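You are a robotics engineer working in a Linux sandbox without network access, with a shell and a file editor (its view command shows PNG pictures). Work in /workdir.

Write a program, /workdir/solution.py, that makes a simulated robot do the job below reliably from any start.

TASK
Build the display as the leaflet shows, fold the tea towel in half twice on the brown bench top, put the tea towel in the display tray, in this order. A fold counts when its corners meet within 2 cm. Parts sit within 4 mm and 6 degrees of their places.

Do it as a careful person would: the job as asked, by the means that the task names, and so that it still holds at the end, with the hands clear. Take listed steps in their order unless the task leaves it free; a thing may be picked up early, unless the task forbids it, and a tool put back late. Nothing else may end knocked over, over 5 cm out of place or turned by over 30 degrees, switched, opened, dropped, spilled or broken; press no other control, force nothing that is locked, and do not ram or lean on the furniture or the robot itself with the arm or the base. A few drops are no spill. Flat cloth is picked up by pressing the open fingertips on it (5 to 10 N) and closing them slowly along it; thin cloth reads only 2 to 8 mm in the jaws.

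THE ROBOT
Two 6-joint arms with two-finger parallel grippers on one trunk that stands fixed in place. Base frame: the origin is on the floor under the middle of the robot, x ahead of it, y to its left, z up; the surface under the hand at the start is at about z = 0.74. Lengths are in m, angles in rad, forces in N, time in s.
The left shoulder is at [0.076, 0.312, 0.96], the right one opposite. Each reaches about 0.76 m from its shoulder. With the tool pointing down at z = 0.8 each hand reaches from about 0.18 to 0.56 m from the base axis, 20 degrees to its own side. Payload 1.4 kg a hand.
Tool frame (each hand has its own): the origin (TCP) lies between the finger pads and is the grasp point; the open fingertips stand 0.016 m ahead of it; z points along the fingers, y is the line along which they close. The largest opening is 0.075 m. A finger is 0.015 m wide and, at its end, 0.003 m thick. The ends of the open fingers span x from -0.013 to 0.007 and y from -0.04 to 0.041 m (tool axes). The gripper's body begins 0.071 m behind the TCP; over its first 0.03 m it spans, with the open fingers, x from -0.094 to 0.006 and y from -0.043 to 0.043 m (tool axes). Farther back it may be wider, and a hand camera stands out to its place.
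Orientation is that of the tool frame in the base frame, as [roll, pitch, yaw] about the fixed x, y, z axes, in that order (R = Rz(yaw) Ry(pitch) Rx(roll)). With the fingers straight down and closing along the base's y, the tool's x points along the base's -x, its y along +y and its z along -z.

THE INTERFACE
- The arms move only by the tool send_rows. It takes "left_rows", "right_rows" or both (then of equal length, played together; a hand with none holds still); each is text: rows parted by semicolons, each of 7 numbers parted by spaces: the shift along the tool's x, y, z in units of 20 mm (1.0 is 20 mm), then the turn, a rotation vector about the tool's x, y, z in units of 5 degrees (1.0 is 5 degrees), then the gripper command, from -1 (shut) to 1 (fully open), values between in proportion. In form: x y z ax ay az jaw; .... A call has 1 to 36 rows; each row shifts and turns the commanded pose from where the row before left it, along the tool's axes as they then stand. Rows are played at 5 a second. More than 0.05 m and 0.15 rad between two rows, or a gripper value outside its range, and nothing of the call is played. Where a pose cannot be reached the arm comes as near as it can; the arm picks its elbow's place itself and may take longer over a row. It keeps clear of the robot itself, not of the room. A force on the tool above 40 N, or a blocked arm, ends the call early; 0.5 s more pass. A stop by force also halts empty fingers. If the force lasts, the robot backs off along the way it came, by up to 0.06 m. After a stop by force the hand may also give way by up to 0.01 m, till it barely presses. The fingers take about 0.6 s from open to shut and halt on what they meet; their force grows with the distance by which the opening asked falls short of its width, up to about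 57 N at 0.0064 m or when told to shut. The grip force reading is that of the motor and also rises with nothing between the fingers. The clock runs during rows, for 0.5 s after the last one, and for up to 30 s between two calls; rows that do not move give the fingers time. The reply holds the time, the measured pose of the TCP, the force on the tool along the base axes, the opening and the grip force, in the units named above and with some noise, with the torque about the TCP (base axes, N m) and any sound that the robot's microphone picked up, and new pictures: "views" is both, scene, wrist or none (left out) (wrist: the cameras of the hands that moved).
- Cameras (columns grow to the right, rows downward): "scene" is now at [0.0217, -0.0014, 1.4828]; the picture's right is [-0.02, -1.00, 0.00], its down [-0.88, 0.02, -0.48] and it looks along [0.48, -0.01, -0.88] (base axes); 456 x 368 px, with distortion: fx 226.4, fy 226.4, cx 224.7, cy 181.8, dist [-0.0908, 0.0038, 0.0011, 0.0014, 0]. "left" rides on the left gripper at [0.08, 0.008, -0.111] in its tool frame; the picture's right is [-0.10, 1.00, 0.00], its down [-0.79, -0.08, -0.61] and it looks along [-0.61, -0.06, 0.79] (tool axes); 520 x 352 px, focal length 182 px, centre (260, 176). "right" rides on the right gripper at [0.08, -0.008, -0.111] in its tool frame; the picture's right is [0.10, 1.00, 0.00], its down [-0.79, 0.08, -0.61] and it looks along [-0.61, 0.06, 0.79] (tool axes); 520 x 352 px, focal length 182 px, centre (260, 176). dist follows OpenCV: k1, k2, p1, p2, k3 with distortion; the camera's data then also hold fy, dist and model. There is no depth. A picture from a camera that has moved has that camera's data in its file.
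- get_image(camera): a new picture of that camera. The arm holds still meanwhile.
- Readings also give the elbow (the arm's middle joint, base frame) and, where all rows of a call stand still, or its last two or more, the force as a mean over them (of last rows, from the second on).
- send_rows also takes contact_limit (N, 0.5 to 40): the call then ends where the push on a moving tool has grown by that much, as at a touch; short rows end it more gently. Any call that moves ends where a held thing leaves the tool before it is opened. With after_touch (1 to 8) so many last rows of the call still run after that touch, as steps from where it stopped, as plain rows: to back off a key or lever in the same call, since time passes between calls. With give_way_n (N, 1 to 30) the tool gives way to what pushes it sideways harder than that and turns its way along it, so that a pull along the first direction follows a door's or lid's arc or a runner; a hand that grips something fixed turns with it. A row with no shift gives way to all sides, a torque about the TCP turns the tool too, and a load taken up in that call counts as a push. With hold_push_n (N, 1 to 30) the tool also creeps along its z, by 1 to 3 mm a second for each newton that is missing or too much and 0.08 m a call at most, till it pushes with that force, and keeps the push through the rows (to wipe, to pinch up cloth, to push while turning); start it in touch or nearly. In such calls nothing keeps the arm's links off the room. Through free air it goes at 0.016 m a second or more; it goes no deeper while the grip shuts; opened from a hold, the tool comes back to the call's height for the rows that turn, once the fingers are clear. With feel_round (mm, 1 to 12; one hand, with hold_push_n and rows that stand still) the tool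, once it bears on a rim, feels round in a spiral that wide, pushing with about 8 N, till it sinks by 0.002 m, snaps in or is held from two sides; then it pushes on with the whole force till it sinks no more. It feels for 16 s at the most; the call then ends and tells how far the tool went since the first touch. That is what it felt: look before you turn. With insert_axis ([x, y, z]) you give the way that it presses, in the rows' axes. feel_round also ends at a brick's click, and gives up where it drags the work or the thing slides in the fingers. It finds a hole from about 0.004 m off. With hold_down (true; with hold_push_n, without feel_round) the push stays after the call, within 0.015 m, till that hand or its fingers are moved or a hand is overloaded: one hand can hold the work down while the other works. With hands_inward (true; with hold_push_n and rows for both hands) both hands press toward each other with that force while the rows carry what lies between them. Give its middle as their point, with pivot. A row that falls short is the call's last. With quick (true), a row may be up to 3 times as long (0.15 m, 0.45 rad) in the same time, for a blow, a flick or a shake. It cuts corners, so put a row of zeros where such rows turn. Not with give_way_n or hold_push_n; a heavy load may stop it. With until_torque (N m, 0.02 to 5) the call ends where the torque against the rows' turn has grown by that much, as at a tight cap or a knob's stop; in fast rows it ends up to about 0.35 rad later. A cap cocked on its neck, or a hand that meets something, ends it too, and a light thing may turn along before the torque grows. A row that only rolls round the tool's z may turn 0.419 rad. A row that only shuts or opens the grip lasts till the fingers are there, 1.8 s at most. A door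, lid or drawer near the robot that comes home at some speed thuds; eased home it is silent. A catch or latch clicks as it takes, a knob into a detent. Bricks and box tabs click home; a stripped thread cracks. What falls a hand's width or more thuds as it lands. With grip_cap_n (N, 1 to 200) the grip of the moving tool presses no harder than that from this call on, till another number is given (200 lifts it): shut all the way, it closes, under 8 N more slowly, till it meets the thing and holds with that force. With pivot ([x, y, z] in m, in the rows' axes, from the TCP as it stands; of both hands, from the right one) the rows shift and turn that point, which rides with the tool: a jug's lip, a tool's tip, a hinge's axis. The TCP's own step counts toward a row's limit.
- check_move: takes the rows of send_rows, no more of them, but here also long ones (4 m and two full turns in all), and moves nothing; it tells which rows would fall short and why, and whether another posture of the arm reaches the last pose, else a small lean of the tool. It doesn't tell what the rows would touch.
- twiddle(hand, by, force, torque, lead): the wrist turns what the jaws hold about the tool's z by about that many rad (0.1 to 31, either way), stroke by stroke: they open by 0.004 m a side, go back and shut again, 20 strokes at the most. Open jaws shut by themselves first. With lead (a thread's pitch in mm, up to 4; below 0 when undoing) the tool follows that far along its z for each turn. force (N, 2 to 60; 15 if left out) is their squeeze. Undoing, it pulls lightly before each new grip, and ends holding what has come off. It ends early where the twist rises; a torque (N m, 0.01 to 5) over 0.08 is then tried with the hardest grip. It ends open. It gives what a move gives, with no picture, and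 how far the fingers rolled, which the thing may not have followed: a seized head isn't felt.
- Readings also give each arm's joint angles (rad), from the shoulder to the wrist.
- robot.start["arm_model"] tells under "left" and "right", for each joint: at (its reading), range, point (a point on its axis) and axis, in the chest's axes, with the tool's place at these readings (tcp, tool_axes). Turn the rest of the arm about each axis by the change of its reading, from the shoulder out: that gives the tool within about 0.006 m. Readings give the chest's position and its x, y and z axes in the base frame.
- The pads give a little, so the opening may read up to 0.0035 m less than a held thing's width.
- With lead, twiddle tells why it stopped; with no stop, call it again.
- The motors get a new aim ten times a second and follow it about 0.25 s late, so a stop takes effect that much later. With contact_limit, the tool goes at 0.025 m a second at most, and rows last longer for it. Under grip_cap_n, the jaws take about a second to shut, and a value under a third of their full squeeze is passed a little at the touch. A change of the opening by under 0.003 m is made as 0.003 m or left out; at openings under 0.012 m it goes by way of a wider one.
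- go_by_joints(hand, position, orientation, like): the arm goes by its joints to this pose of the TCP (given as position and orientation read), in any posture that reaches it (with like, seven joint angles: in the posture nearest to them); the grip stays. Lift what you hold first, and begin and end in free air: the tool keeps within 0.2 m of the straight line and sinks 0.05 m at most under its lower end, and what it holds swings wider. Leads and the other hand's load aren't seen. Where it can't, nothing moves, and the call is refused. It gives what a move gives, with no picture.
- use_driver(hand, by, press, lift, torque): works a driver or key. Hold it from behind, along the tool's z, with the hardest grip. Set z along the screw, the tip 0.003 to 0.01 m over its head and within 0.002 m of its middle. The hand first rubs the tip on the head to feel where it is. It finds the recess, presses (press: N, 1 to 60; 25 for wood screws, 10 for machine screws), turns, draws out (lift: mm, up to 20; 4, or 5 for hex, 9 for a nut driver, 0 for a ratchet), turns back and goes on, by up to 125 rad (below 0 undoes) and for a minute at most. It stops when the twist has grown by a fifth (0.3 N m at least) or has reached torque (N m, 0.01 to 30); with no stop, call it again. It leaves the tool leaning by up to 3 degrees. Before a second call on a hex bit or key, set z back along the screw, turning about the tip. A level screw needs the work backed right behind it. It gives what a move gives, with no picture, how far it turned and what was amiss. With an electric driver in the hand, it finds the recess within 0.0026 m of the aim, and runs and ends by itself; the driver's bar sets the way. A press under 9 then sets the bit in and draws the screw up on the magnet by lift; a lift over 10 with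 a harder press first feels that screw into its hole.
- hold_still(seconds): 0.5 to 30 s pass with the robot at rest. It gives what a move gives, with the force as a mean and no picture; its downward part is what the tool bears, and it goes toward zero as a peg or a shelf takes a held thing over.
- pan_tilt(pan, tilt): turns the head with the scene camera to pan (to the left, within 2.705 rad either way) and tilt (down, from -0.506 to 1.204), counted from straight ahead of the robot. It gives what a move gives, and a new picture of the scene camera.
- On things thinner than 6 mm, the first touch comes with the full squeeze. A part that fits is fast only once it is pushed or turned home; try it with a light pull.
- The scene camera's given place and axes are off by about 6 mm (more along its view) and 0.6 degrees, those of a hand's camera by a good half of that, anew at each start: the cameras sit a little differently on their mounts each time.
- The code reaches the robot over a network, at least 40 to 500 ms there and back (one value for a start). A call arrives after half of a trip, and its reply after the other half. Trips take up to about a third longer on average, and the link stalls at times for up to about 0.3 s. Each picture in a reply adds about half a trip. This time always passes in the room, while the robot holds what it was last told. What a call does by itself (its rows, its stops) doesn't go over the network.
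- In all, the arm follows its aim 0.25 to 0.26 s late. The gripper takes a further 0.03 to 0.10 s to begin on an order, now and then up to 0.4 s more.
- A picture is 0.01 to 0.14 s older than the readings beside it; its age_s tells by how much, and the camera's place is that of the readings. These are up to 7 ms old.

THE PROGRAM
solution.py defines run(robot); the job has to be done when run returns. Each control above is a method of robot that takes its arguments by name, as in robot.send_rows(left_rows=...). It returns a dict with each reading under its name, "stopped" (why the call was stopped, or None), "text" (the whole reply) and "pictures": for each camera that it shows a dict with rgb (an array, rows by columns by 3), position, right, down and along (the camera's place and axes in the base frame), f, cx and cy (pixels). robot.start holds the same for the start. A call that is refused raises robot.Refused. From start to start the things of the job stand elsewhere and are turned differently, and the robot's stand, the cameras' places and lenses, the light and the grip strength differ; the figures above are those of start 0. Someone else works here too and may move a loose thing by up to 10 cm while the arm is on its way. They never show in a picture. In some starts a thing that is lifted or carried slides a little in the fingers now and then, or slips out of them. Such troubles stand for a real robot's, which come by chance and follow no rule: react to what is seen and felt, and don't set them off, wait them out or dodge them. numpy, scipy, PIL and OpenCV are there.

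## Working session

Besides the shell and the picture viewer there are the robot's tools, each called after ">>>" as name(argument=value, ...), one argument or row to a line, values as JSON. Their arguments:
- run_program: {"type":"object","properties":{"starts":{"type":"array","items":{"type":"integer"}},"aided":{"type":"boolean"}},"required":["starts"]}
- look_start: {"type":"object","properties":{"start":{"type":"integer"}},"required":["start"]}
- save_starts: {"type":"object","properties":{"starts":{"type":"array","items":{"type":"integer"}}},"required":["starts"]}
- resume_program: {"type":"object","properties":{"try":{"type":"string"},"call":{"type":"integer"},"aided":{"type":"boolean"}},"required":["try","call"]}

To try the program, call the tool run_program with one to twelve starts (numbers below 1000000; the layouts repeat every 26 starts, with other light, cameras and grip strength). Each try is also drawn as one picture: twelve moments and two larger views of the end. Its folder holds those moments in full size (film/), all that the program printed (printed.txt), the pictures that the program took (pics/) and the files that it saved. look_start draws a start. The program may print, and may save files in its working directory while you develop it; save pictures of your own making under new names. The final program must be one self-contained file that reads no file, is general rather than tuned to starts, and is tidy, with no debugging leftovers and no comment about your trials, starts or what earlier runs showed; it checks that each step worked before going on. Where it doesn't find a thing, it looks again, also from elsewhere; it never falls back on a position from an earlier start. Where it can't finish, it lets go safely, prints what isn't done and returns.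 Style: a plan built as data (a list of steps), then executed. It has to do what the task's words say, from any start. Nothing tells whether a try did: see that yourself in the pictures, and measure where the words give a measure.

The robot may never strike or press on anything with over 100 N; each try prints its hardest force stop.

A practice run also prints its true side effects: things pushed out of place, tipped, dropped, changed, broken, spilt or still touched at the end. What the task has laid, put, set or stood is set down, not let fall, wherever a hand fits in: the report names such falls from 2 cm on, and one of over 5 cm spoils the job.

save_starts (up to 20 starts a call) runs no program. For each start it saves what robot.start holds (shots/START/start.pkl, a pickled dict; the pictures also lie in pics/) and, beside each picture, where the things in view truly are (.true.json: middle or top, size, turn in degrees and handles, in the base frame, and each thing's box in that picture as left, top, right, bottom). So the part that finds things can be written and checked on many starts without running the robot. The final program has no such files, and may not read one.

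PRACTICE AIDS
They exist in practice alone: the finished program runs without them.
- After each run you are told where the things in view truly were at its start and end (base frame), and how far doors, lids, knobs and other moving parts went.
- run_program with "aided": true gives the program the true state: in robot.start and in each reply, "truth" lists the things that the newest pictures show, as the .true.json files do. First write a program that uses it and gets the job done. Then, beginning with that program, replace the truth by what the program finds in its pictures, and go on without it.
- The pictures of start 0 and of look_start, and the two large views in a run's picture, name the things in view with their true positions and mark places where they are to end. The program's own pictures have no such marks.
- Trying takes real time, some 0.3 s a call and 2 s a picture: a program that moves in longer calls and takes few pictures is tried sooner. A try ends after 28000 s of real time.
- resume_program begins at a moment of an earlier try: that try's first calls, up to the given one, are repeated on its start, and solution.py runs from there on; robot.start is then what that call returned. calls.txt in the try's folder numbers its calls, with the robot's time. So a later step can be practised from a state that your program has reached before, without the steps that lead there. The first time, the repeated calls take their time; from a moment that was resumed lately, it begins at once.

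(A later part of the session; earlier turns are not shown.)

```bash
cd /workdir && ls . src exp runs && cat src/a_kin.py src/b_motion.py src/c_view.py
```

```text
.:
cal1.pkl
cal2.pkl
exp
kin0.py
mont.py
pics
plot.py
runs
shots
show.py
sl.py
solution.py
src
start0
t1.py
t2.py
t3.py
t4.py
t5.py
v

exp:
cal.py
dev.py
dev2.py
e1.py
e2.py
e3.py
e4.py
e5.py
e6.py

runs:
002_start1
004_start3
005_start3
006_start3
006_start8
007_start12
007_start3
007_start9
008_start3
009_start0
010_start13
010_start39
010_start65

src:
a_kin.py
b_motion.py
c_view.py
import time

import cv2
import numpy as np
from scipy.spatial.transform import Rotation

UP = np.array([0.0, 0.0, 1.0])
SIDE = {"left": -1.0, "right": 1.0}
Q_LOW = np.array([-2.583, -1.535, 0.035, -1.535, 0.035, -2.059])
Q_HIGH = np.array([3.019, 2.059, 3.054, 1.535, 3.106, 2.059])
TOOL_AT_ZERO = np.array([[0.0, 0, 1], [0, 1, 0], [-1, 0, 0]])
WRIST_TO_TCP = np.array([0.044, 0.0, 0.1663])
UPPER, FORE, FORE_BEND, WRIST = 0.264, 0.25224, 0.24017, 0.074


def unit(v):
    v = np.asarray(v, float)
    return v / np.linalg.norm(v)


def rot(v):
    return cv2.Rodrigues(np.asarray(v, float))[0]


def rotvec(R):
    return Rotation.from_matrix(R).as_rotvec()


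def rx(a):
    c, s = np.cos(a), np.sin(a)
    return np.array([[1, 0, 0], [0, c, -s], [0, s, c]])


def ry(a):
    c, s = np.cos(a), np.sin(a)
    return np.array([[c, 0, s], [0, 1, 0], [-s, 0, c]])


def rz(a):
    c, s = np.cos(a), np.sin(a)
    return np.array([[c, -s, 0], [s, c, 0], [0, 0, 1]])


def pose(p=(0, 0, 0), R=None):
    T = np.eye(4)
    T[:3, 3] = p
    if R is not None:
        T[:3, :3] = R
    return T


def inv(T):
    return pose(-T[:3, :3].T @ T[:3, 3], T[:3, :3].T)


def apply(T, pts):
    return np.asarray(pts, float) @ T[:3, :3].T + T[:3, 3]


def shifted(T, d):
    return pose(T[:3, 3] + d, T[:3, :3])


def wrap(a):
    return (a + np.pi) % (2 * np.pi) - np.pi


def tool_axes(heading, tilt=0.0):
    """Fingers down, the camera looking along `heading`; `tilt` swings the fingers that way."""
    return rz(heading) @ ry(np.pi / 2 - tilt) @ TOOL_AT_ZERO


def arm_base(side):
    return np.array([0.06, -0.3 * SIDE[side], 0.96])


def links(side, q):
    """Shoulder, elbow, wrist joint, wrist centre and the tool's pose for six joint angles."""
    s = SIDE[side]
    A = rz(s * q[0])
    shoulder = arm_base(side) + A[:, 0] * 0.02
    elbow = shoulder + A @ np.array([np.sin(q[1]), 0, np.cos(q[1])]) * UPPER
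    a = q[1] + q[2] - FORE_BEND
    joint = elbow + A @ np.array([np.sin(a), 0, np.cos(a)]) * FORE
    B = A @ ry(q[1] + q[2] + q[3] - np.pi / 2)
    centre = joint + B[:, 0] * WRIST
    R = B @ rz(-s * (q[4] - np.pi / 2)) @ rx(s * q[5]) @ TOOL_AT_ZERO
    return shoulder, elbow, joint, centre, pose(centre + R @ WRIST_TO_TCP, R)


def fk(side, q):
    return links(side, q)[4]


def ik(side, T):
    """Elbow-up joint angles for a tool pose, or None where the arm is too short."""
    s = SIDE[side]
    R = T[:3, :3]
    w = T[:3, 3] - R @ WRIST_TO_TCP - arm_base(side)
    azimuth = np.arctan2(w[1], w[0])
    M = rz(-azimuth) @ R @ TOOL_AT_ZERO.T
    pitch = np.arctan2(-M[2, 0], M[0, 0])
    yaw = np.arcsin(np.clip(M[1, 0], -1, 1))
    roll = np.arctan2(-M[1, 2], M[1, 1])
    r = np.hypot(w[0], w[1]) - 0.02 - WRIST * np.cos(pitch)
    z = w[2] + WRIST * np.sin(pitch)
    c = (r * r + z * z - UPPER ** 2 - FORE ** 2) / (2 * UPPER * FORE)
    if abs(c) > 1:
        return None
    bend = np.arccos(c)
    q1 = np.arctan2(r, z) - np.arctan2(FORE * np.sin(bend), UPPER + FORE * np.cos(bend))
    q2 = bend + FORE_BEND
    return np.array([s * azimuth, q1, q2, pitch + np.pi / 2 - q1 - q2, np.pi / 2 - s * yaw, s * roll])


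def margin(side, T):
    """How far (rad) the arm stays from its joint limits and from full stretch at this pose."""
    q = ik(side, T)
    if q is None:
        return -1.0
    return min((q - Q_LOW).min(), (Q_HIGH - q).min(), 0.5 * (q[2] - FORE_BEND - 0.15))


OPENING = 0.075
DEAD_BAND = np.radians([[-0.38, -1.45, -0.9, -0.9, -0.7, -0.7], [0.35, 1.2, 0.6, 0.7, 0.6, 0.65]])


class Trouble(Exception):
    """A step did not work out."""


def jaw_for(width):
    return float(np.clip(2 * width / OPENING - 1, -1, 1))


def blend(A, B, t):
    R = rot(rotvec(B[:3, :3] @ A[:3, :3].T) * t) @ A[:3, :3]
    return pose(A[:3, 3] + (B[:3, 3] - A[:3, 3]) * t, R)


def gap(A, B):
    """Distance and angle between two poses."""
    return np.linalg.norm(A[:3, 3] - B[:3, 3]), np.linalg.norm(rotvec(A[:3, :3].T @ B[:3, :3]))


def line(A, B, step=0.025, turn=0.1):
    d, a = gap(A, B)
    n = max(1, int(np.ceil(max(d / step, a / turn))))
    return [blend(A, B, (k + 1) / n) for k in range(n)]


class Arm:
    """One arm: what its motors report, the aim that it was last given, and its calibration."""

    def __init__(self, side, reply):
        self.side = side
        self.jaw = 1.0
        self.band = DEAD_BAND.copy()
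        self.offset = np.zeros(6)
        self.read(reply)
        self.aim = self.q.copy()
        self.aim_known = True

    def read(self, reply):
        s = self.side
        motor = pose(reply[s + "_position"], Rotation.from_euler("xyz", reply[s + "_orientation"]).as_matrix())
        self.q = np.delete(np.array(reply[s + "_joint angles"], float), 2)
        self.width = reply[s + "_gripper_width"]
        self.force = np.array(reply[s + "_contact_force"])

    @property
    def tool(self):
        return fk(self.side, self.q + self.offset)

    def joints(self, T):
        q = ik(self.side, T)
        if q is None:
            raise Trouble(f"the {self.side} arm cannot reach {T[:3, 3].round(3)}")
        return q - self.offset

    def aims_for(self, qs):
        """Aims that lead each joint by its friction band, so that the arm itself follows qs."""
        aims, here, lead = [], self.q.copy(), np.clip(self.aim - self.q, self.band[0], self.band[1])
        for q in qs:
            d = q - here
            going = np.abs(d) > np.radians(0.07)
            lead = np.where(going, np.where(d > 0, self.band[1], self.band[0]), lead)
            here = np.where(going, q, here)
            aims.append(q + lead)
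        return aims


class Body:
    """Both arms and the calls that move them."""

    def __init__(self, robot):
        self.robot = robot
        self.arm = {side: Arm(side, robot.start) for side in SIDE}
        self.stopped = None

    def take(self, reply):
        for arm in self.arm.values():
            arm.read(reply)
        self.stopped = reply["stopped"]
        self.text = reply["text"]

    def play(self, aims, jaws=None, **options):
        """Sends joint aims, one list per arm, as rows. Returns whether all of them were played."""
        count = max(len(a) for a in aims.values())
        tracks = {}
        for side, a in aims.items():
            j = list((jaws or {}).get(side, [self.arm[side].jaw]))
            steps = [np.r_[a[min(k, len(a) - 1)], j[min(k, len(j) - 1)]] for k in range(count)]
            tracks[side] = [np.r_[self.arm[side].aim, self.arm[side].jaw]] + steps
        rows = {side: [] for side in aims}
        for k in range(count):
            gaps = [gap(fk(s, t[k][:6]), fk(s, t[k + 1][:6])) for s, t in tracks.items()]
            parts = 1 + int(max(max(d / 0.042, a / 0.13) for d, a in gaps))
            for side, t in tracks.items():
                rows[side] += [t[k] + (t[k + 1] - t[k]) * (i + 1) / parts for i in range(parts)]
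        for first in range(0, len(rows[next(iter(rows))]), 36):
            text = {}
            for side in rows:
                T, lines = fk(side, self.arm[side].aim), []
                for row in rows[side][first:first + 36]:
                    N = fk(side, row[:6])
                    D = inv(T) @ N
                    numbers = [*(D[:3, 3] / 0.02), *(rotvec(D[:3, :3]) / np.radians(5)), np.clip(row[6], -1, 1)]
                    lines.append(" ".join(f"{v:.5f}" for v in numbers))
                    T = N
                text[side + "_rows"] = "; ".join(lines)
            self.take(self.robot.send_rows(**text, **options))
            for side in rows:
                arm, last = self.arm[side], rows[side][first:first + 36][-1]
                arm.aim, arm.jaw = last[:6], last[6]
                if self.stopped or "hold_push_n" in options:
                    arm.aim, arm.aim_known = arm.q.copy(), False
            if self.stopped:
                return False
        return True

    def follow(self, paths, jaws=None, rest=1, **options):
        """Moves the tools through lists of poses."""
        aims = {}
        for side, poses in paths.items():
            arm = self.arm[side]
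            aims[side] = arm.aims_for([arm.joints(T) for T in poses])
            aims[side] += aims[side][-1:] * rest
        return self.play(aims, jaws, **options)

    def move(self, side, T, step=0.025, turn=0.1, **options):
        return self.follow({side: line(self.arm[side].tool, T, step, turn)}, **options)

    def jump(self, side, T):
        """Goes to a pose by the joints, which also makes the aim known again."""
        arm = self.arm[side]
        q = arm.joints(T)
        M = fk(side, q)
        angles = Rotation.from_matrix(M[:3, :3]).as_euler("xyz")
        self.take(self.robot.go_by_joints(hand=side, position=M[:3, 3].tolist(), orientation=angles.tolist(),
                                          like=np.insert(q, 2, 0.0).tolist()))
        arm.aim, arm.aim_known = q, True

    def set_jaws(self, widths, rows=1, rest=3, **options):
        jaws = {s: np.linspace(self.arm[s].jaw, jaw_for(w), rows + 1)[1:] for s, w in widths.items()}
        return self.play({s: [self.arm[s].aim] * (rows + rest) for s in widths}, jaws, **options)


class View:
    """A picture with its camera's lens and pose."""

    def __init__(self, picture):
        self.rgb = np.asarray(picture["rgb"], np.float32)
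        self.height, self.width = self.rgb.shape[:2]
        axes = np.array([picture["right"], picture["down"], picture["along"]], float).T
        self.T = pose(picture["position"], Rotation.from_matrix(axes).as_matrix())
        self.f = np.array([picture["f"], picture.get("fy", picture["f"])], float)
        self.centre = np.array([picture["cx"], picture["cy"]], float) - 0.5
        self.dist = np.asarray(picture.get("dist", np.zeros(5)), float)
        self.blocked = np.zeros((self.height, self.width), bool)

    def pixels(self, P):
        """Pixels of points given in the camera's frame."""
        xy = P[..., :2] / np.maximum(P[..., 2:], 0.005)
        if self.dist.any():
            k1, k2, p1, p2, k3 = self.dist
            x, y = xy[..., 0], xy[..., 1]
            r2 = np.minimum(x * x + y * y, 3.0)
            k = 1 + r2 * (k1 + r2 * (k2 + r2 * k3))
            xy = np.stack([x * k + 2 * p1 * x * y + p2 * (r2 + 2 * x * x), y * k + p1 * (r2 + 2 * y * y) + 2 * p2 * x * y], -1)
        return xy * self.f + self.centre

    def project(self, P):
        return self.pixels(apply(inv(self.T), P))

    def rays(self, uv):
        """Directions in the camera's frame through these pixels."""
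        K = np.array([[self.f[0], 0, self.centre[0]], [0, self.f[1], self.centre[1]], [0, 0, 1]])
        xy = cv2.undistortPoints(np.asarray(uv, float).reshape(-1, 1, 2), K, self.dist).reshape(-1, 2)
        return np.c_[xy, np.ones(len(xy))]

    def on_level(self, uv, z):
        d = self.rays(uv) @ self.T[:3, :3].T
        return self.T[:3, 3] + d * ((z - self.T[2, 3]) / d[:, 2])[:, None]

    def shows(self, uv, border=3):
        u, v = uv[..., 0], uv[..., 1]
        inside = (u > border) & (v > border) & (u < self.width - 1 - border) & (v < self.height - 1 - border)
        col = np.clip(np.rint(u), 0, self.width - 1).astype(int)
        row = np.clip(np.rint(v), 0, self.height - 1).astype(int)
        return inside & ~self.blocked[row, col]


def sample(image, uv):
    """Bilinear samples of an image at an array of pixels."""
    flat = np.asarray(uv, np.float32).reshape(-1, 2)
    pad = -len(flat) % 512
    grid = np.r_[flat, np.zeros((pad, 2), np.float32)].reshape(-1, 512, 2)
    if not len(grid):
        return np.zeros(uv.shape[:-1] + image.shape[2:], np.float32)
    out = cv2.remap(image, grid, None, cv2.INTER_LINEAR, borderMode=cv2.BORDER_REPLICATE)
    return out.reshape((-1,) + image.shape[2:])[:len(flat)].reshape(uv.shape[:-1] + image.shape[2:])
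```

```bash
cd /workdir && cat exp/dev.py exp/e6.py exp/cal.py sl.py show.py; cat shots/0/pics/000_scene.true.json | head -c 5000
```

```text
import pickle,os
np.set_printoptions(precision=3, suppress=True, linewidth=170)
class G(Body):
    log=[]
    def snap(s,c,tag=''):
        r=s.robot.get_image(camera=c); p=r['pictures'][c]
        s.log.append(dict(cam=c,pic=p,tag=tag,truth=r.get('truth'),arms={h:dict(q=a.q,aim=a.aim,width=a.width) for h,a in s.arm.items()})); return p
    def dump(s): pickle.dump(s.log,open('log.pkl','wb'))
    def towel(g,tag='',cam='scene',pr=True):
        g.snap(cam,tag); t=[t for t in g.log[-1]['truth'] if t['name']=='tea towel'][0]
        if pr: print(tag,(np.array(t['own_corners'])*1000).round().astype(int).tolist(),t['top_z'],t['lies_open'])
        return np.array(t['own_corners'])
    def park(g):
        for h in SIDE: g.jump(h,pose([0.25,-0.5*SIDE[h],1.0],tool_axes(-0.5*SIDE[h],0.2)))
    def press(g,P,force):
        g.follow({h:line(g.arm[h].tool,shifted(P[h],-UP*0.008),0.006) for h in P})
        z={h:g.arm[h].tool[2,3] for h in P}
        g.play({h:[g.arm[h].aim+g.arm[h].joints(shifted(P[h],UP*(z[h]-P[h][2,3]-force/550)))-g.arm[h].joints(shifted(P[h],-UP*0.008))]*3 for h in P})
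def run(robot):
    g=G(robot); print(os.getcwd())
    import re
    k=int(re.findall(r'start(\d+)',os.getcwd())[0])//26 if 'start' in os.getcwd() else 0
    W,hd,dx,dy,F=[(0.07,0,0.02,0.04,8),(0.07,np.pi/2,0.025,0.02,8),(0.07,np.pi/4,0.03,0.03,8),(0.05,np.pi/2,0.03,0.02,8)][k%4]
    try:
        C=g.towel('0')
        P={'right':C[0]+[dx,dy,0],'left':C[3]+[dx,-dy,0]}
        Q={'right':C[1]+[-dx,dy,0],'left':C[2]+[-dx,-dy,0]}
        H={h:-hd*SIDE[h] for h in P}
        if hd>1.5: H={h:hd*SIDE[h] for h in P}
        for h in P:
            P[h][2]=0.757;Q[h][2]=0.772
            g.jump(h,pose(P[h]+[0,0,0.06],tool_axes(H[h],0)))
        g.set_jaws({h:W for h in P})
        g.press({h:pose(P[h],tool_axes(H[h])) for h in P},F)
        g.snap('right','down')
        g.set_jaws({h:0 for h in P},rows=12)
        for h in P: print(h,g.arm[h].tool[:3,3],g.arm[h].force,g.arm[h].width); g.snap(h,'shut')
        g.towel('shut')
        def arc(h,u): return pose(P[h]+(Q[h]-P[h])*(1-np.cos(np.pi*u))/2+UP*0.12*np.sin(np.pi*u)+[0,SIDE[h]*0.006*min(1,u*10),0],ry(-0.4*u)@tool_axes(H[h]))
        g.follow({h:[arc(h,u) for u in np.linspace(0.02,0.5,15)] for h in P})
        g.towel('top');g.snap('left');g.snap('right');print(g.stopped,[g.arm[h].width for h in P])
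        g.follow({h:[arc(h,u) for u in np.linspace(0.5,1,15)] for h in P})
        g.towel('end');g.snap('left');g.snap('right');print(g.stopped,[g.arm[h].width for h in P])
        g.set_jaws({h:0.05 for h in P},rows=5)
        g.follow({h:line(g.arm[h].tool,shifted(g.arm[h].tool,UP*0.1),0.015) for h in P})
        g.snap('left');g.snap('right')
        g.park(); g.towel('done')
    finally: g.dump()
import pickle,json
for f in ['a_kin','b_motion','c_view']: exec(open(f'/workdir/src/{f}.py').read())
from show import grid
from scipy.optimize import least_squares
from scipy import ndimage
np.set_printoptions(precision=3,suppress=True,linewidth=180)
def seg(a,b,step=0.006,inset=0.002):
    a,b=np.array(a,float),np.array(b,float);L=np.linalg.norm(b-a);n=max(2,int(round(L/step)))
    t=np.linspace(0.06,0.94,n)[:,None]
    return a+(b-a)*t,np.tile((b-a)/L,(n,1))
def segn(a,b,n):
    a,b=np.array(a,float),np.array(b,float);t=np.linspace(0.1,0.9,n)[:,None]
    return a+(b-a)*t,np.tile(unit(b-a),(n,1))
def circ(c,r,n=14):
    a=np.arange(n)*2*np.pi/n
    return np.c_[c[0]+r*np.cos(a),c[1]+r*np.sin(a),c[2]+0*a],np.c_[-np.sin(a),np.cos(a),0*a]
def rect(x0,x1,y0,y1,z,nx,ny): return [segn([x0,y0,z],[x1,y0,z],nx),segn([x1,y0,z],[x1,y1,z],ny),segn([x1,y1,z],[x0,y1,z],nx),segn([x0,y1,z],[x0,y0,z],ny)]
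def cat(l): return np.vstack([x[0] for x in l]),np.vstack([x[1] for x in l])
def box(size,cam,sil=False):
    h=np.array(size)/2;c=np.array([0,0,h[2]]);out=[]
    for ax in range(3):
        i,j=[k for k in range(3) if k!=ax]
        for si in(-1,1):
            for sj in(-1,1):
                p=c.copy();p[i]+=si*h[i];p[j]+=sj*h[j]
                v=[(cam[i]-p[i])*si>0,(cam[j]-p[j])*sj>0]
                if (sum(v)==1) or (sum(v)==2 and not sil):
                    d=np.zeros(3);d[ax]=h[ax];out.append(seg(p-d,p+d))
    return cat(out)
def cyl(c,r,z0,z1,cam):
    d=cam[:2]-c;D=np.linalg.norm(d);a=np.arctan2(d[1],d[0]);b=np.arccos(min(1,r/D))
    return cat([seg([c[0]+r*np.cos(t),c[1]+r*np.sin(t),z0],[c[0]+r*np.cos(t),c[1]+r*np.sin(t),z1]) for t in (a+b,a-b)])
def prep(v):
    g=cv2.GaussianBlur(v.rgb,(0,0),0.6)
    v.gx=cv2.Sobel(g,cv2.CV_32F,1,0,ksize=1)/2;v.gy=cv2.Sobel(g,cv2.CV_32F,0,1,ksize=1)/2
def normals(v,P,Tn):
    uv=v.pixels(P);t=v.pixels(P+Tn*1e-3)-uv;t/=np.linalg.norm(t,axis=-1,keepdims=True)+1e-9
    return uv,np.stack([-t[...,1],t[...,0]],-1)
def find(v,P,Tn,R):
    uv,n=normals(v,P,Tn);o=np.arange(-R-0.5,R+0.51,0.5)
    t=np.c_[n[:,1],-n[:,0]]
    G=0
    for k in(-1,0,1):
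        p=uv[:,None]+n[:,None]*o[None,:,None]+t[:,None]*k*0.8
        G=G+(sample(v.gx,p)*n[:,None,0:1]+sample(v.gy,p)*n[:,None,1:2])/3
    M=np.linalg.norm(G,axis=-1)
    pk=(M[:,1:-1]>=M[:,:-2])&(M[:,1:-1]>M[:,2:])
    S=np.where(pk,np.sqrt(M[:,1:-1])*np.exp(-0.5*(o[1:-1]/R)**2),0);i=S.argmax(1)+1;r=np.arange(len(P))
    a,b,c=M[r,i-1],M[r,i],M[r,i+1]
    off=o[i]+0.5*np.clip(0.5*(a-c)/(a-2*b+c-1e-9),-1,1)
    ok=(S.max(1)>0)&(b>5)&v.shows(uv)&(P[:,2]>0.03)
    return uv+n*off[:,None],n,ok*np.minimum(1,b/20)
def gripmask(L,h):
    e=[e for e in L if e['cam']==h and e['tag']=='jaw'][0];g=e['pic']['rgb'].astype(float).mean(2)
    m=g<0.62*np.median(g);m=ndimage.binary_opening(m,iterations=1);lab,_=ndimage.label(m);m=lab==lab[330,260]
    return ndimage.binary_dilation(ndimage.binary_fill_holes(m),iterations=4)
TP=dict(hx=0.06,hy=0.15,hr=0.007,sx=0.036,sy=0.007,zr=0.028,ox=0.1175,oy=0.162,ix=0.1115,iy0=0.156,iy1=0.132,zt=0.028,ry=0.162,rx=0.1175)
def tray(p):
    l=[circ([s*p['hx'],p['hy'],p['zr']],p['hr']) for s in(-1,1)]+rect(-p['sx'],p['sx'],p['hy']-p['sy'],p['hy']+p['sy'],p['zr'],12,3)
    o=rect(-p['ox'],p['ox'],-p['oy'],0.138,p['zt'],25,30);l+=[o[0],o[1],o[3]]
    o=rect(-p['rx'],p['rx'],0.138,p['ry'],p['zr'],25,3);l+=[o[1],o[2],o[3]]
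    l+=rect(-p['ix'],p['ix'],-p['iy0'],p['iy1'],p['zt'],25,30)
    return cat(l)
def world(truth,cam,h,tp=TP,adj=None):
    l=[]
    for k,t in enumerate(truth):
        if 'size' not in t or 'centre' not in t or 'leaf' in t['name'] or 'hoop' in t['name']: continue
        if (t['name']=='display tray')!=(h=='right'): continue
        T=pose(np.array(t['centre'])-[0,0,t['size'][2]/2],rz(np.radians(t['yaw'])));c=apply(inv(T),cam)
        if adj and t['name'] in adj: T=T@adj[t['name']]
        if 'tray' in t['name']: e=tray(tp)
        elif 'sign post' in t['name']: e=cyl(np.zeros(2),0.006,0.03,0.105,c)
        else: e=box(t['size'],c)
        l.append((apply(T,e[0]),e[1]@T[:3,:3].T))
    return cat(l)
def delta(x): return pose(x[:3],rot(x[3:6]))
def fitview(v,edges,coarse=True):
    P,Tn=edges(v.T[:3,3])
    if coarse:
        C=inv(v.T);Pc=apply(C,P);Tc=Tn@C[:3,:3].T;k=(Pc[:,2]>0.05)&v.shows(v.pixels(Pc),10);Pc=Pc[k];Tc=Tc[k];_,n=normals(v,Pc,Tc)
        best=(-1,None)
        for a in np.arange(-6,6.1,0.5):
          for c in np.arange(-4,4.1,1.0):
            Rs=Rotation.from_rotvec(np.radians([[a,b,c] for b in np.arange(-6,6.1,0.5)])).as_matrix()
            uv=v.pixels(np.einsum('kij,nj->kni',Rs,Pc))
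            m=np.linalg.norm(sample(v.gx,uv)*n[None,:,0:1]+sample(v.gy,uv)*n[None,:,1:2],axis=-1)
            s=(np.minimum(m,25)*v.shows(uv)).sum(1)
            if s.max()>best[0]: best=(s.max(),Rs[s.argmax()])
        v.T=v.T@pose(R=best[1].T)
    for R in ([5,4,3,3,2,2,1.5] if coarse else [1.5]):
        P,Tn=edges(v.T[:3,3]);C=inv(v.T);Pc=apply(C,P)
        uv,n,w=find(v,Pc,Tn@C[:3,:3].T,R)
        res=lambda x:np.r_[((v.pixels(apply(delta(x),Pc))-uv)*n).sum(1)*w,x[:3]/0.02]
        s=least_squares(res,np.zeros(6),loss='cauchy',f_scale=R/4,x_scale=[1e-3]*3+[5e-3]*3)
        v.T=v.T@inv(delta(s.x))
    r=np.abs(s.fun[:-3][w>0]/w[w>0])
    return (w>0).sum(),np.median(r),(r<0.7).mean(),(uv,n,w)
def draw(v,P,scale=1):
    im=cv2.resize(v.rgb[:,:,::-1].astype(np.uint8),None,fx=scale,fy=scale,interpolation=cv2.INTER_CUBIC)
    uv=v.project(P);uv=uv[v.shows(uv)]
    for p in (uv+0.5)*scale-0.5: im[int(round(p[1])),int(round(p[0]))]=(255,0,255)
    return im[::-1,::-1].copy()
import pickle,cv2,sys,glob
from show import grid
ims=[]
for run in sys.argv[1].split(','):
  L=pickle.load(open(sorted(glob.glob(f'runs/{run}/log.pkl')+glob.glob(f'runs/{run}_*/log.pkl'))[0],'rb'))
  for a in (sys.argv[4:] or map(str,range(len(L)))):
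    crop=None
    if ':' in a: a,c=a.split(':'); crop=list(map(int,c.split(',')))
    if int(a)>=len(L): continue
    e=L[int(a)];im=(e['pic']['rgb'][::-1,::-1,::-1] if e['cam']!='scene' else e['pic']['rgb'][:,:,::-1]).copy()
    if crop: im=im[crop[1]:crop[3],crop[0]:crop[2]].copy()
    cv2.putText(im,a+' '+str(e.get('tag','')),(3,12),0,0.4,(0,0,255),1)
    ims.append(im)
cv2.imwrite('v/a.png',grid(ims,int(sys.argv[2]),float(sys.argv[3])))
import sys,cv2,numpy as np,pickle
def grid(ims,cols,scale=1.0):
    ims=[cv2.resize(i,None,fx=scale,fy=scale,interpolation=cv2.INTER_CUBIC if scale>=1 else cv2.INTER_AREA) for i in ims]
    H=max(i.shape[0] for i in ims);W=max(i.shape[1] for i in ims)
    ims=[np.pad(i,((0,H-i.shape[0]),(0,W-i.shape[1]),(0,0))) for i in ims]
    while len(ims)%cols: ims.append(ims[0]*0)
    return np.vstack([np.hstack(ims[i:i+cols]) for i in range(0,len(ims),cols)])
if __name__=='__main__':
    import glob
    run=sys.argv[1]; cols=int(sys.argv[2]); sc=float(sys.argv[3])
    fs=sorted(glob.glob(f'runs/{run}*/pics/*.png'))
    ims=[]
    for a in sys.argv[4:]:
        crop=None
        if ':' in a: a,c=a.split(':'); crop=list(map(int,c.split(',')))
        f=[x for x in fs if x.split('/')[-1].startswith(a.zfill(3) if a.isdigit() else a)][0]
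        im=cv2.imread(f)
        if 'scene' not in f: im=im[::-1,::-1].copy()
        if crop: im=im[crop[1]:crop[3],crop[0]:crop[2]].copy()
        else: cv2.putText(im,a,(3,14),0,0.5,(0,0,255),1)
        ims.append(im)
    cv2.imwrite('v/a.png',grid(ims,cols,sc))
{"time_s": 0.0, "things": [{"name": "display tray", "centre": [0.516, -0.34, 0.754], "size": [0.235, 0.324, 0.028], "yaw": -53.0, "tilt": 0, "foot_top_z": [0.74, 0.768], "box": [265, 120, 356, 207]}, {"name": "sign post", "centre": [0.56, 0.523, 0.799], "size": [0.012, 0.012, 0.11], "yaw": 166.0, "tilt": 0, "foot_top_z": [0.744, 0.854], "box": [75, 136, 91, 154]}, {"name": "sign post", "centre": [0.549, 0.48, 0.799], "size": [0.012, 0.012, 0.11], "yaw": 166.0, "tilt": 0, "foot_top_z": [0.744, 0.854], "box": [85, 138, 101, 155]}, {"name": "dark green sign", "centre": [0.363, 0.565, 0.765], "size": [0.17, 0.02, 0.05], "yaw": 139.0, "tilt": 0, "foot_top_z": [0.74, 0.79], "box": [39, 176, 87, 217]}, {"name": "cream label block", "centre": [0.317, 0.4, 0.763], "size": [0.07, 0.012, 0.046], "yaw": -12.0, "tilt": 0, "foot_top_z": [0.74, 0.786], "box": [94, 195, 112, 219]}, {"name": "little woven hoop", "centre": [0.534, 0.417, 0.788], "size": [0.062, 0.012, 0.088], "yaw": -104.0, "tilt": 0, "foot_top_z": [0.744, 0.832], "box": [100, 145, 116, 158]}, {"name": "tea towel", "centre": [0.445, 0.11, 0.741], "corners": [[0.279, -0.123, 0.741], [0.596, -0.127, 0.745], [0.604, 0.335, 0.741], [0.287, 0.338, 0.741]], "top_z": 0.745, "own_corners": [[0.279, -0.123, 0.741], [0.596, -0.127, 0.745], [0.604, 0.335, 0.741], [0.287, 0.338, 0.741]], "lies_open": 1.0, "box": [122, 143, 254, 220]}, {"name": "brown bench top", "top": [0.63, 0.1, 0.74], "size": [1.34, 0.78], "yaw": -90.0}, {"name": "display tray", "top": [0.506, -0.348, 0.745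], "size": [0.223, 0.288], "yaw": -53.0}, {"name": "post block", "centre": [0.546, 0.465, 0.751], "size": [0.17, 0.05, 0.022], "yaw": -104.0, "tilt": 0, "foot_top_z": [0.74, 0.762], "box": [80, 146, 125, 167]}]}
```

View /workdir/start0/pics/000_scene.png

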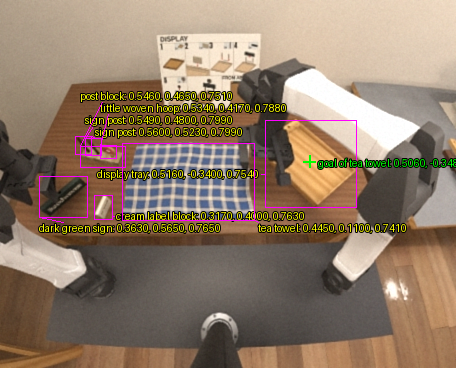

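```bash
cd /workdir && cat exp/e3.py && python3 - <<'E'
import pickle
L=pickle.load(open('runs/007_start3/log.pkl','rb'))
print([(i,e['cam'],e['tag']) for i,e in enumerate(L)])
E
python3 sl.py 007_start3 3 1.0 0 4 8 14 18 22 30 34 38
```

```text
def run(robot):
    g=Rig(robot); rng=np.random.default_rng(1)
    tr={t['name']:t for t in robot.start['truth'] if 'centre' in t}
    try:
        for h in SIDE:
            g.goj(h,pose([0.45,-0.3*SIDE[h],1.15],tool_axes(-0.5*SIDE[h],1.6)))
            for w in [0.075,0.05,0.03,0.012,0.0,0.075]:
                g.grip(h,jaw_for(w),6); g.snap(h,'jaw')
            g.goj(h,pose([0.25,-0.5*SIDE[h],1.0],tool_axes(-0.5*SIDE[h],0.2)))
        g.snap('scene')
        for h,name in [('right','display tray'),('left','post block')]:
            c=np.array(tr[name]['centre']); 
            if h=='right': c=c+rz(np.radians(tr[name]['yaw']))[:,1]*0.08
            else: c=c+[-0.06,0,0]
            n=0
            while n<16:
                hd=rng.uniform(-2,2); tl=rng.uniform(-0.4,0.6); R=tool_axes(hd,tl)@rx(rng.uniform(-0.25,0.25))
                d=rng.uniform(0.05,0.2)
                p=c-(R[:,2]*0.8-R[:,0]*0.2)*d+rng.uniform(-0.04,0.04,3)
                T=pose(p,R)
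                if margin(h,T)<0.1 or p[2]<(0.82 if h=='right' else 0.89) or apply(T,[0.08,0,-0.111])[2]<p[2]+0.04: continue
                n+=1
                a=g.arm[h]; q=ik(h,T)
                m=int(np.abs(q-a.q).max()/0.07)+2
                qs=[ik(h,shifted(fk(h,a.q+(q-a.q)*(k+1)/m),UP*0.03*np.sin(np.pi*(k+1)/m))) for k in range(m)]
                qs=[x if x is not None else a.q+(q-a.q)*(k+1)/m for k,x in enumerate(qs)]
                am=a.aims_for(qs); g.aims(h,am+[am[-1]]*2)
                e=[]
                for it in range(3):
                    e.append(np.linalg.norm(a.motor[:3,3]-p)*1000)
                    if it<2: g.move(h,T)
                print(h,n,np.round(e,1),np.degrees(q-a.q).round(2))
                g.snap(h,'view')
            g.goj(h,pose([0.25,-0.5*SIDE[h],1.0],tool_axes(-0.5*SIDE[h],0.2)))
    finally: g.dump()
[(0, 'left', 'jaw'), (1, 'left', 'jaw'), (2, 'left', 'jaw'), (3, 'left', 'jaw'), (4, 'left', 'jaw'), (5, 'left', 'jaw'), (6, 'right', 'jaw'), (7, 'right', 'jaw'), (8, 'right', 'jaw'), (9, 'right', 'jaw'), (10, 'right', 'jaw'), (11, 'right', 'jaw'), (12, 'scene', ''), (13, 'right', 'view'), (14, 'right', 'view'), (15, 'right', 'view'), (16, 'right', 'view'), (17, 'right', 'view'), (18, 'right', 'view'), (19, 'right', 'view'), (20, 'right', 'view'), (21, 'right', 'view'), (22, 'right', 'view'), (23, 'right', 'view'), (24, 'right', 'view'), (25, 'right', 'view'), (26, 'right', 'view'), (27, 'right', 'view'), (28, 'right', 'view'), (29, 'left', 'view'), (30, 'left', 'view'), (31, 'left', 'view'), (32, 'left', 'view'), (33, 'left', 'view'), (34, 'left', 'view'), (35, 'left', 'view'), (36, 'left', 'view'), (37, 'left', 'view'), (38, 'left', 'view'), (39, 'left', 'view'), (40, 'left', 'view'), (41, 'left', 'view'), (42, 'left', 'view'),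 (43, 'left', 'view'), (44, 'left', 'view')]
```

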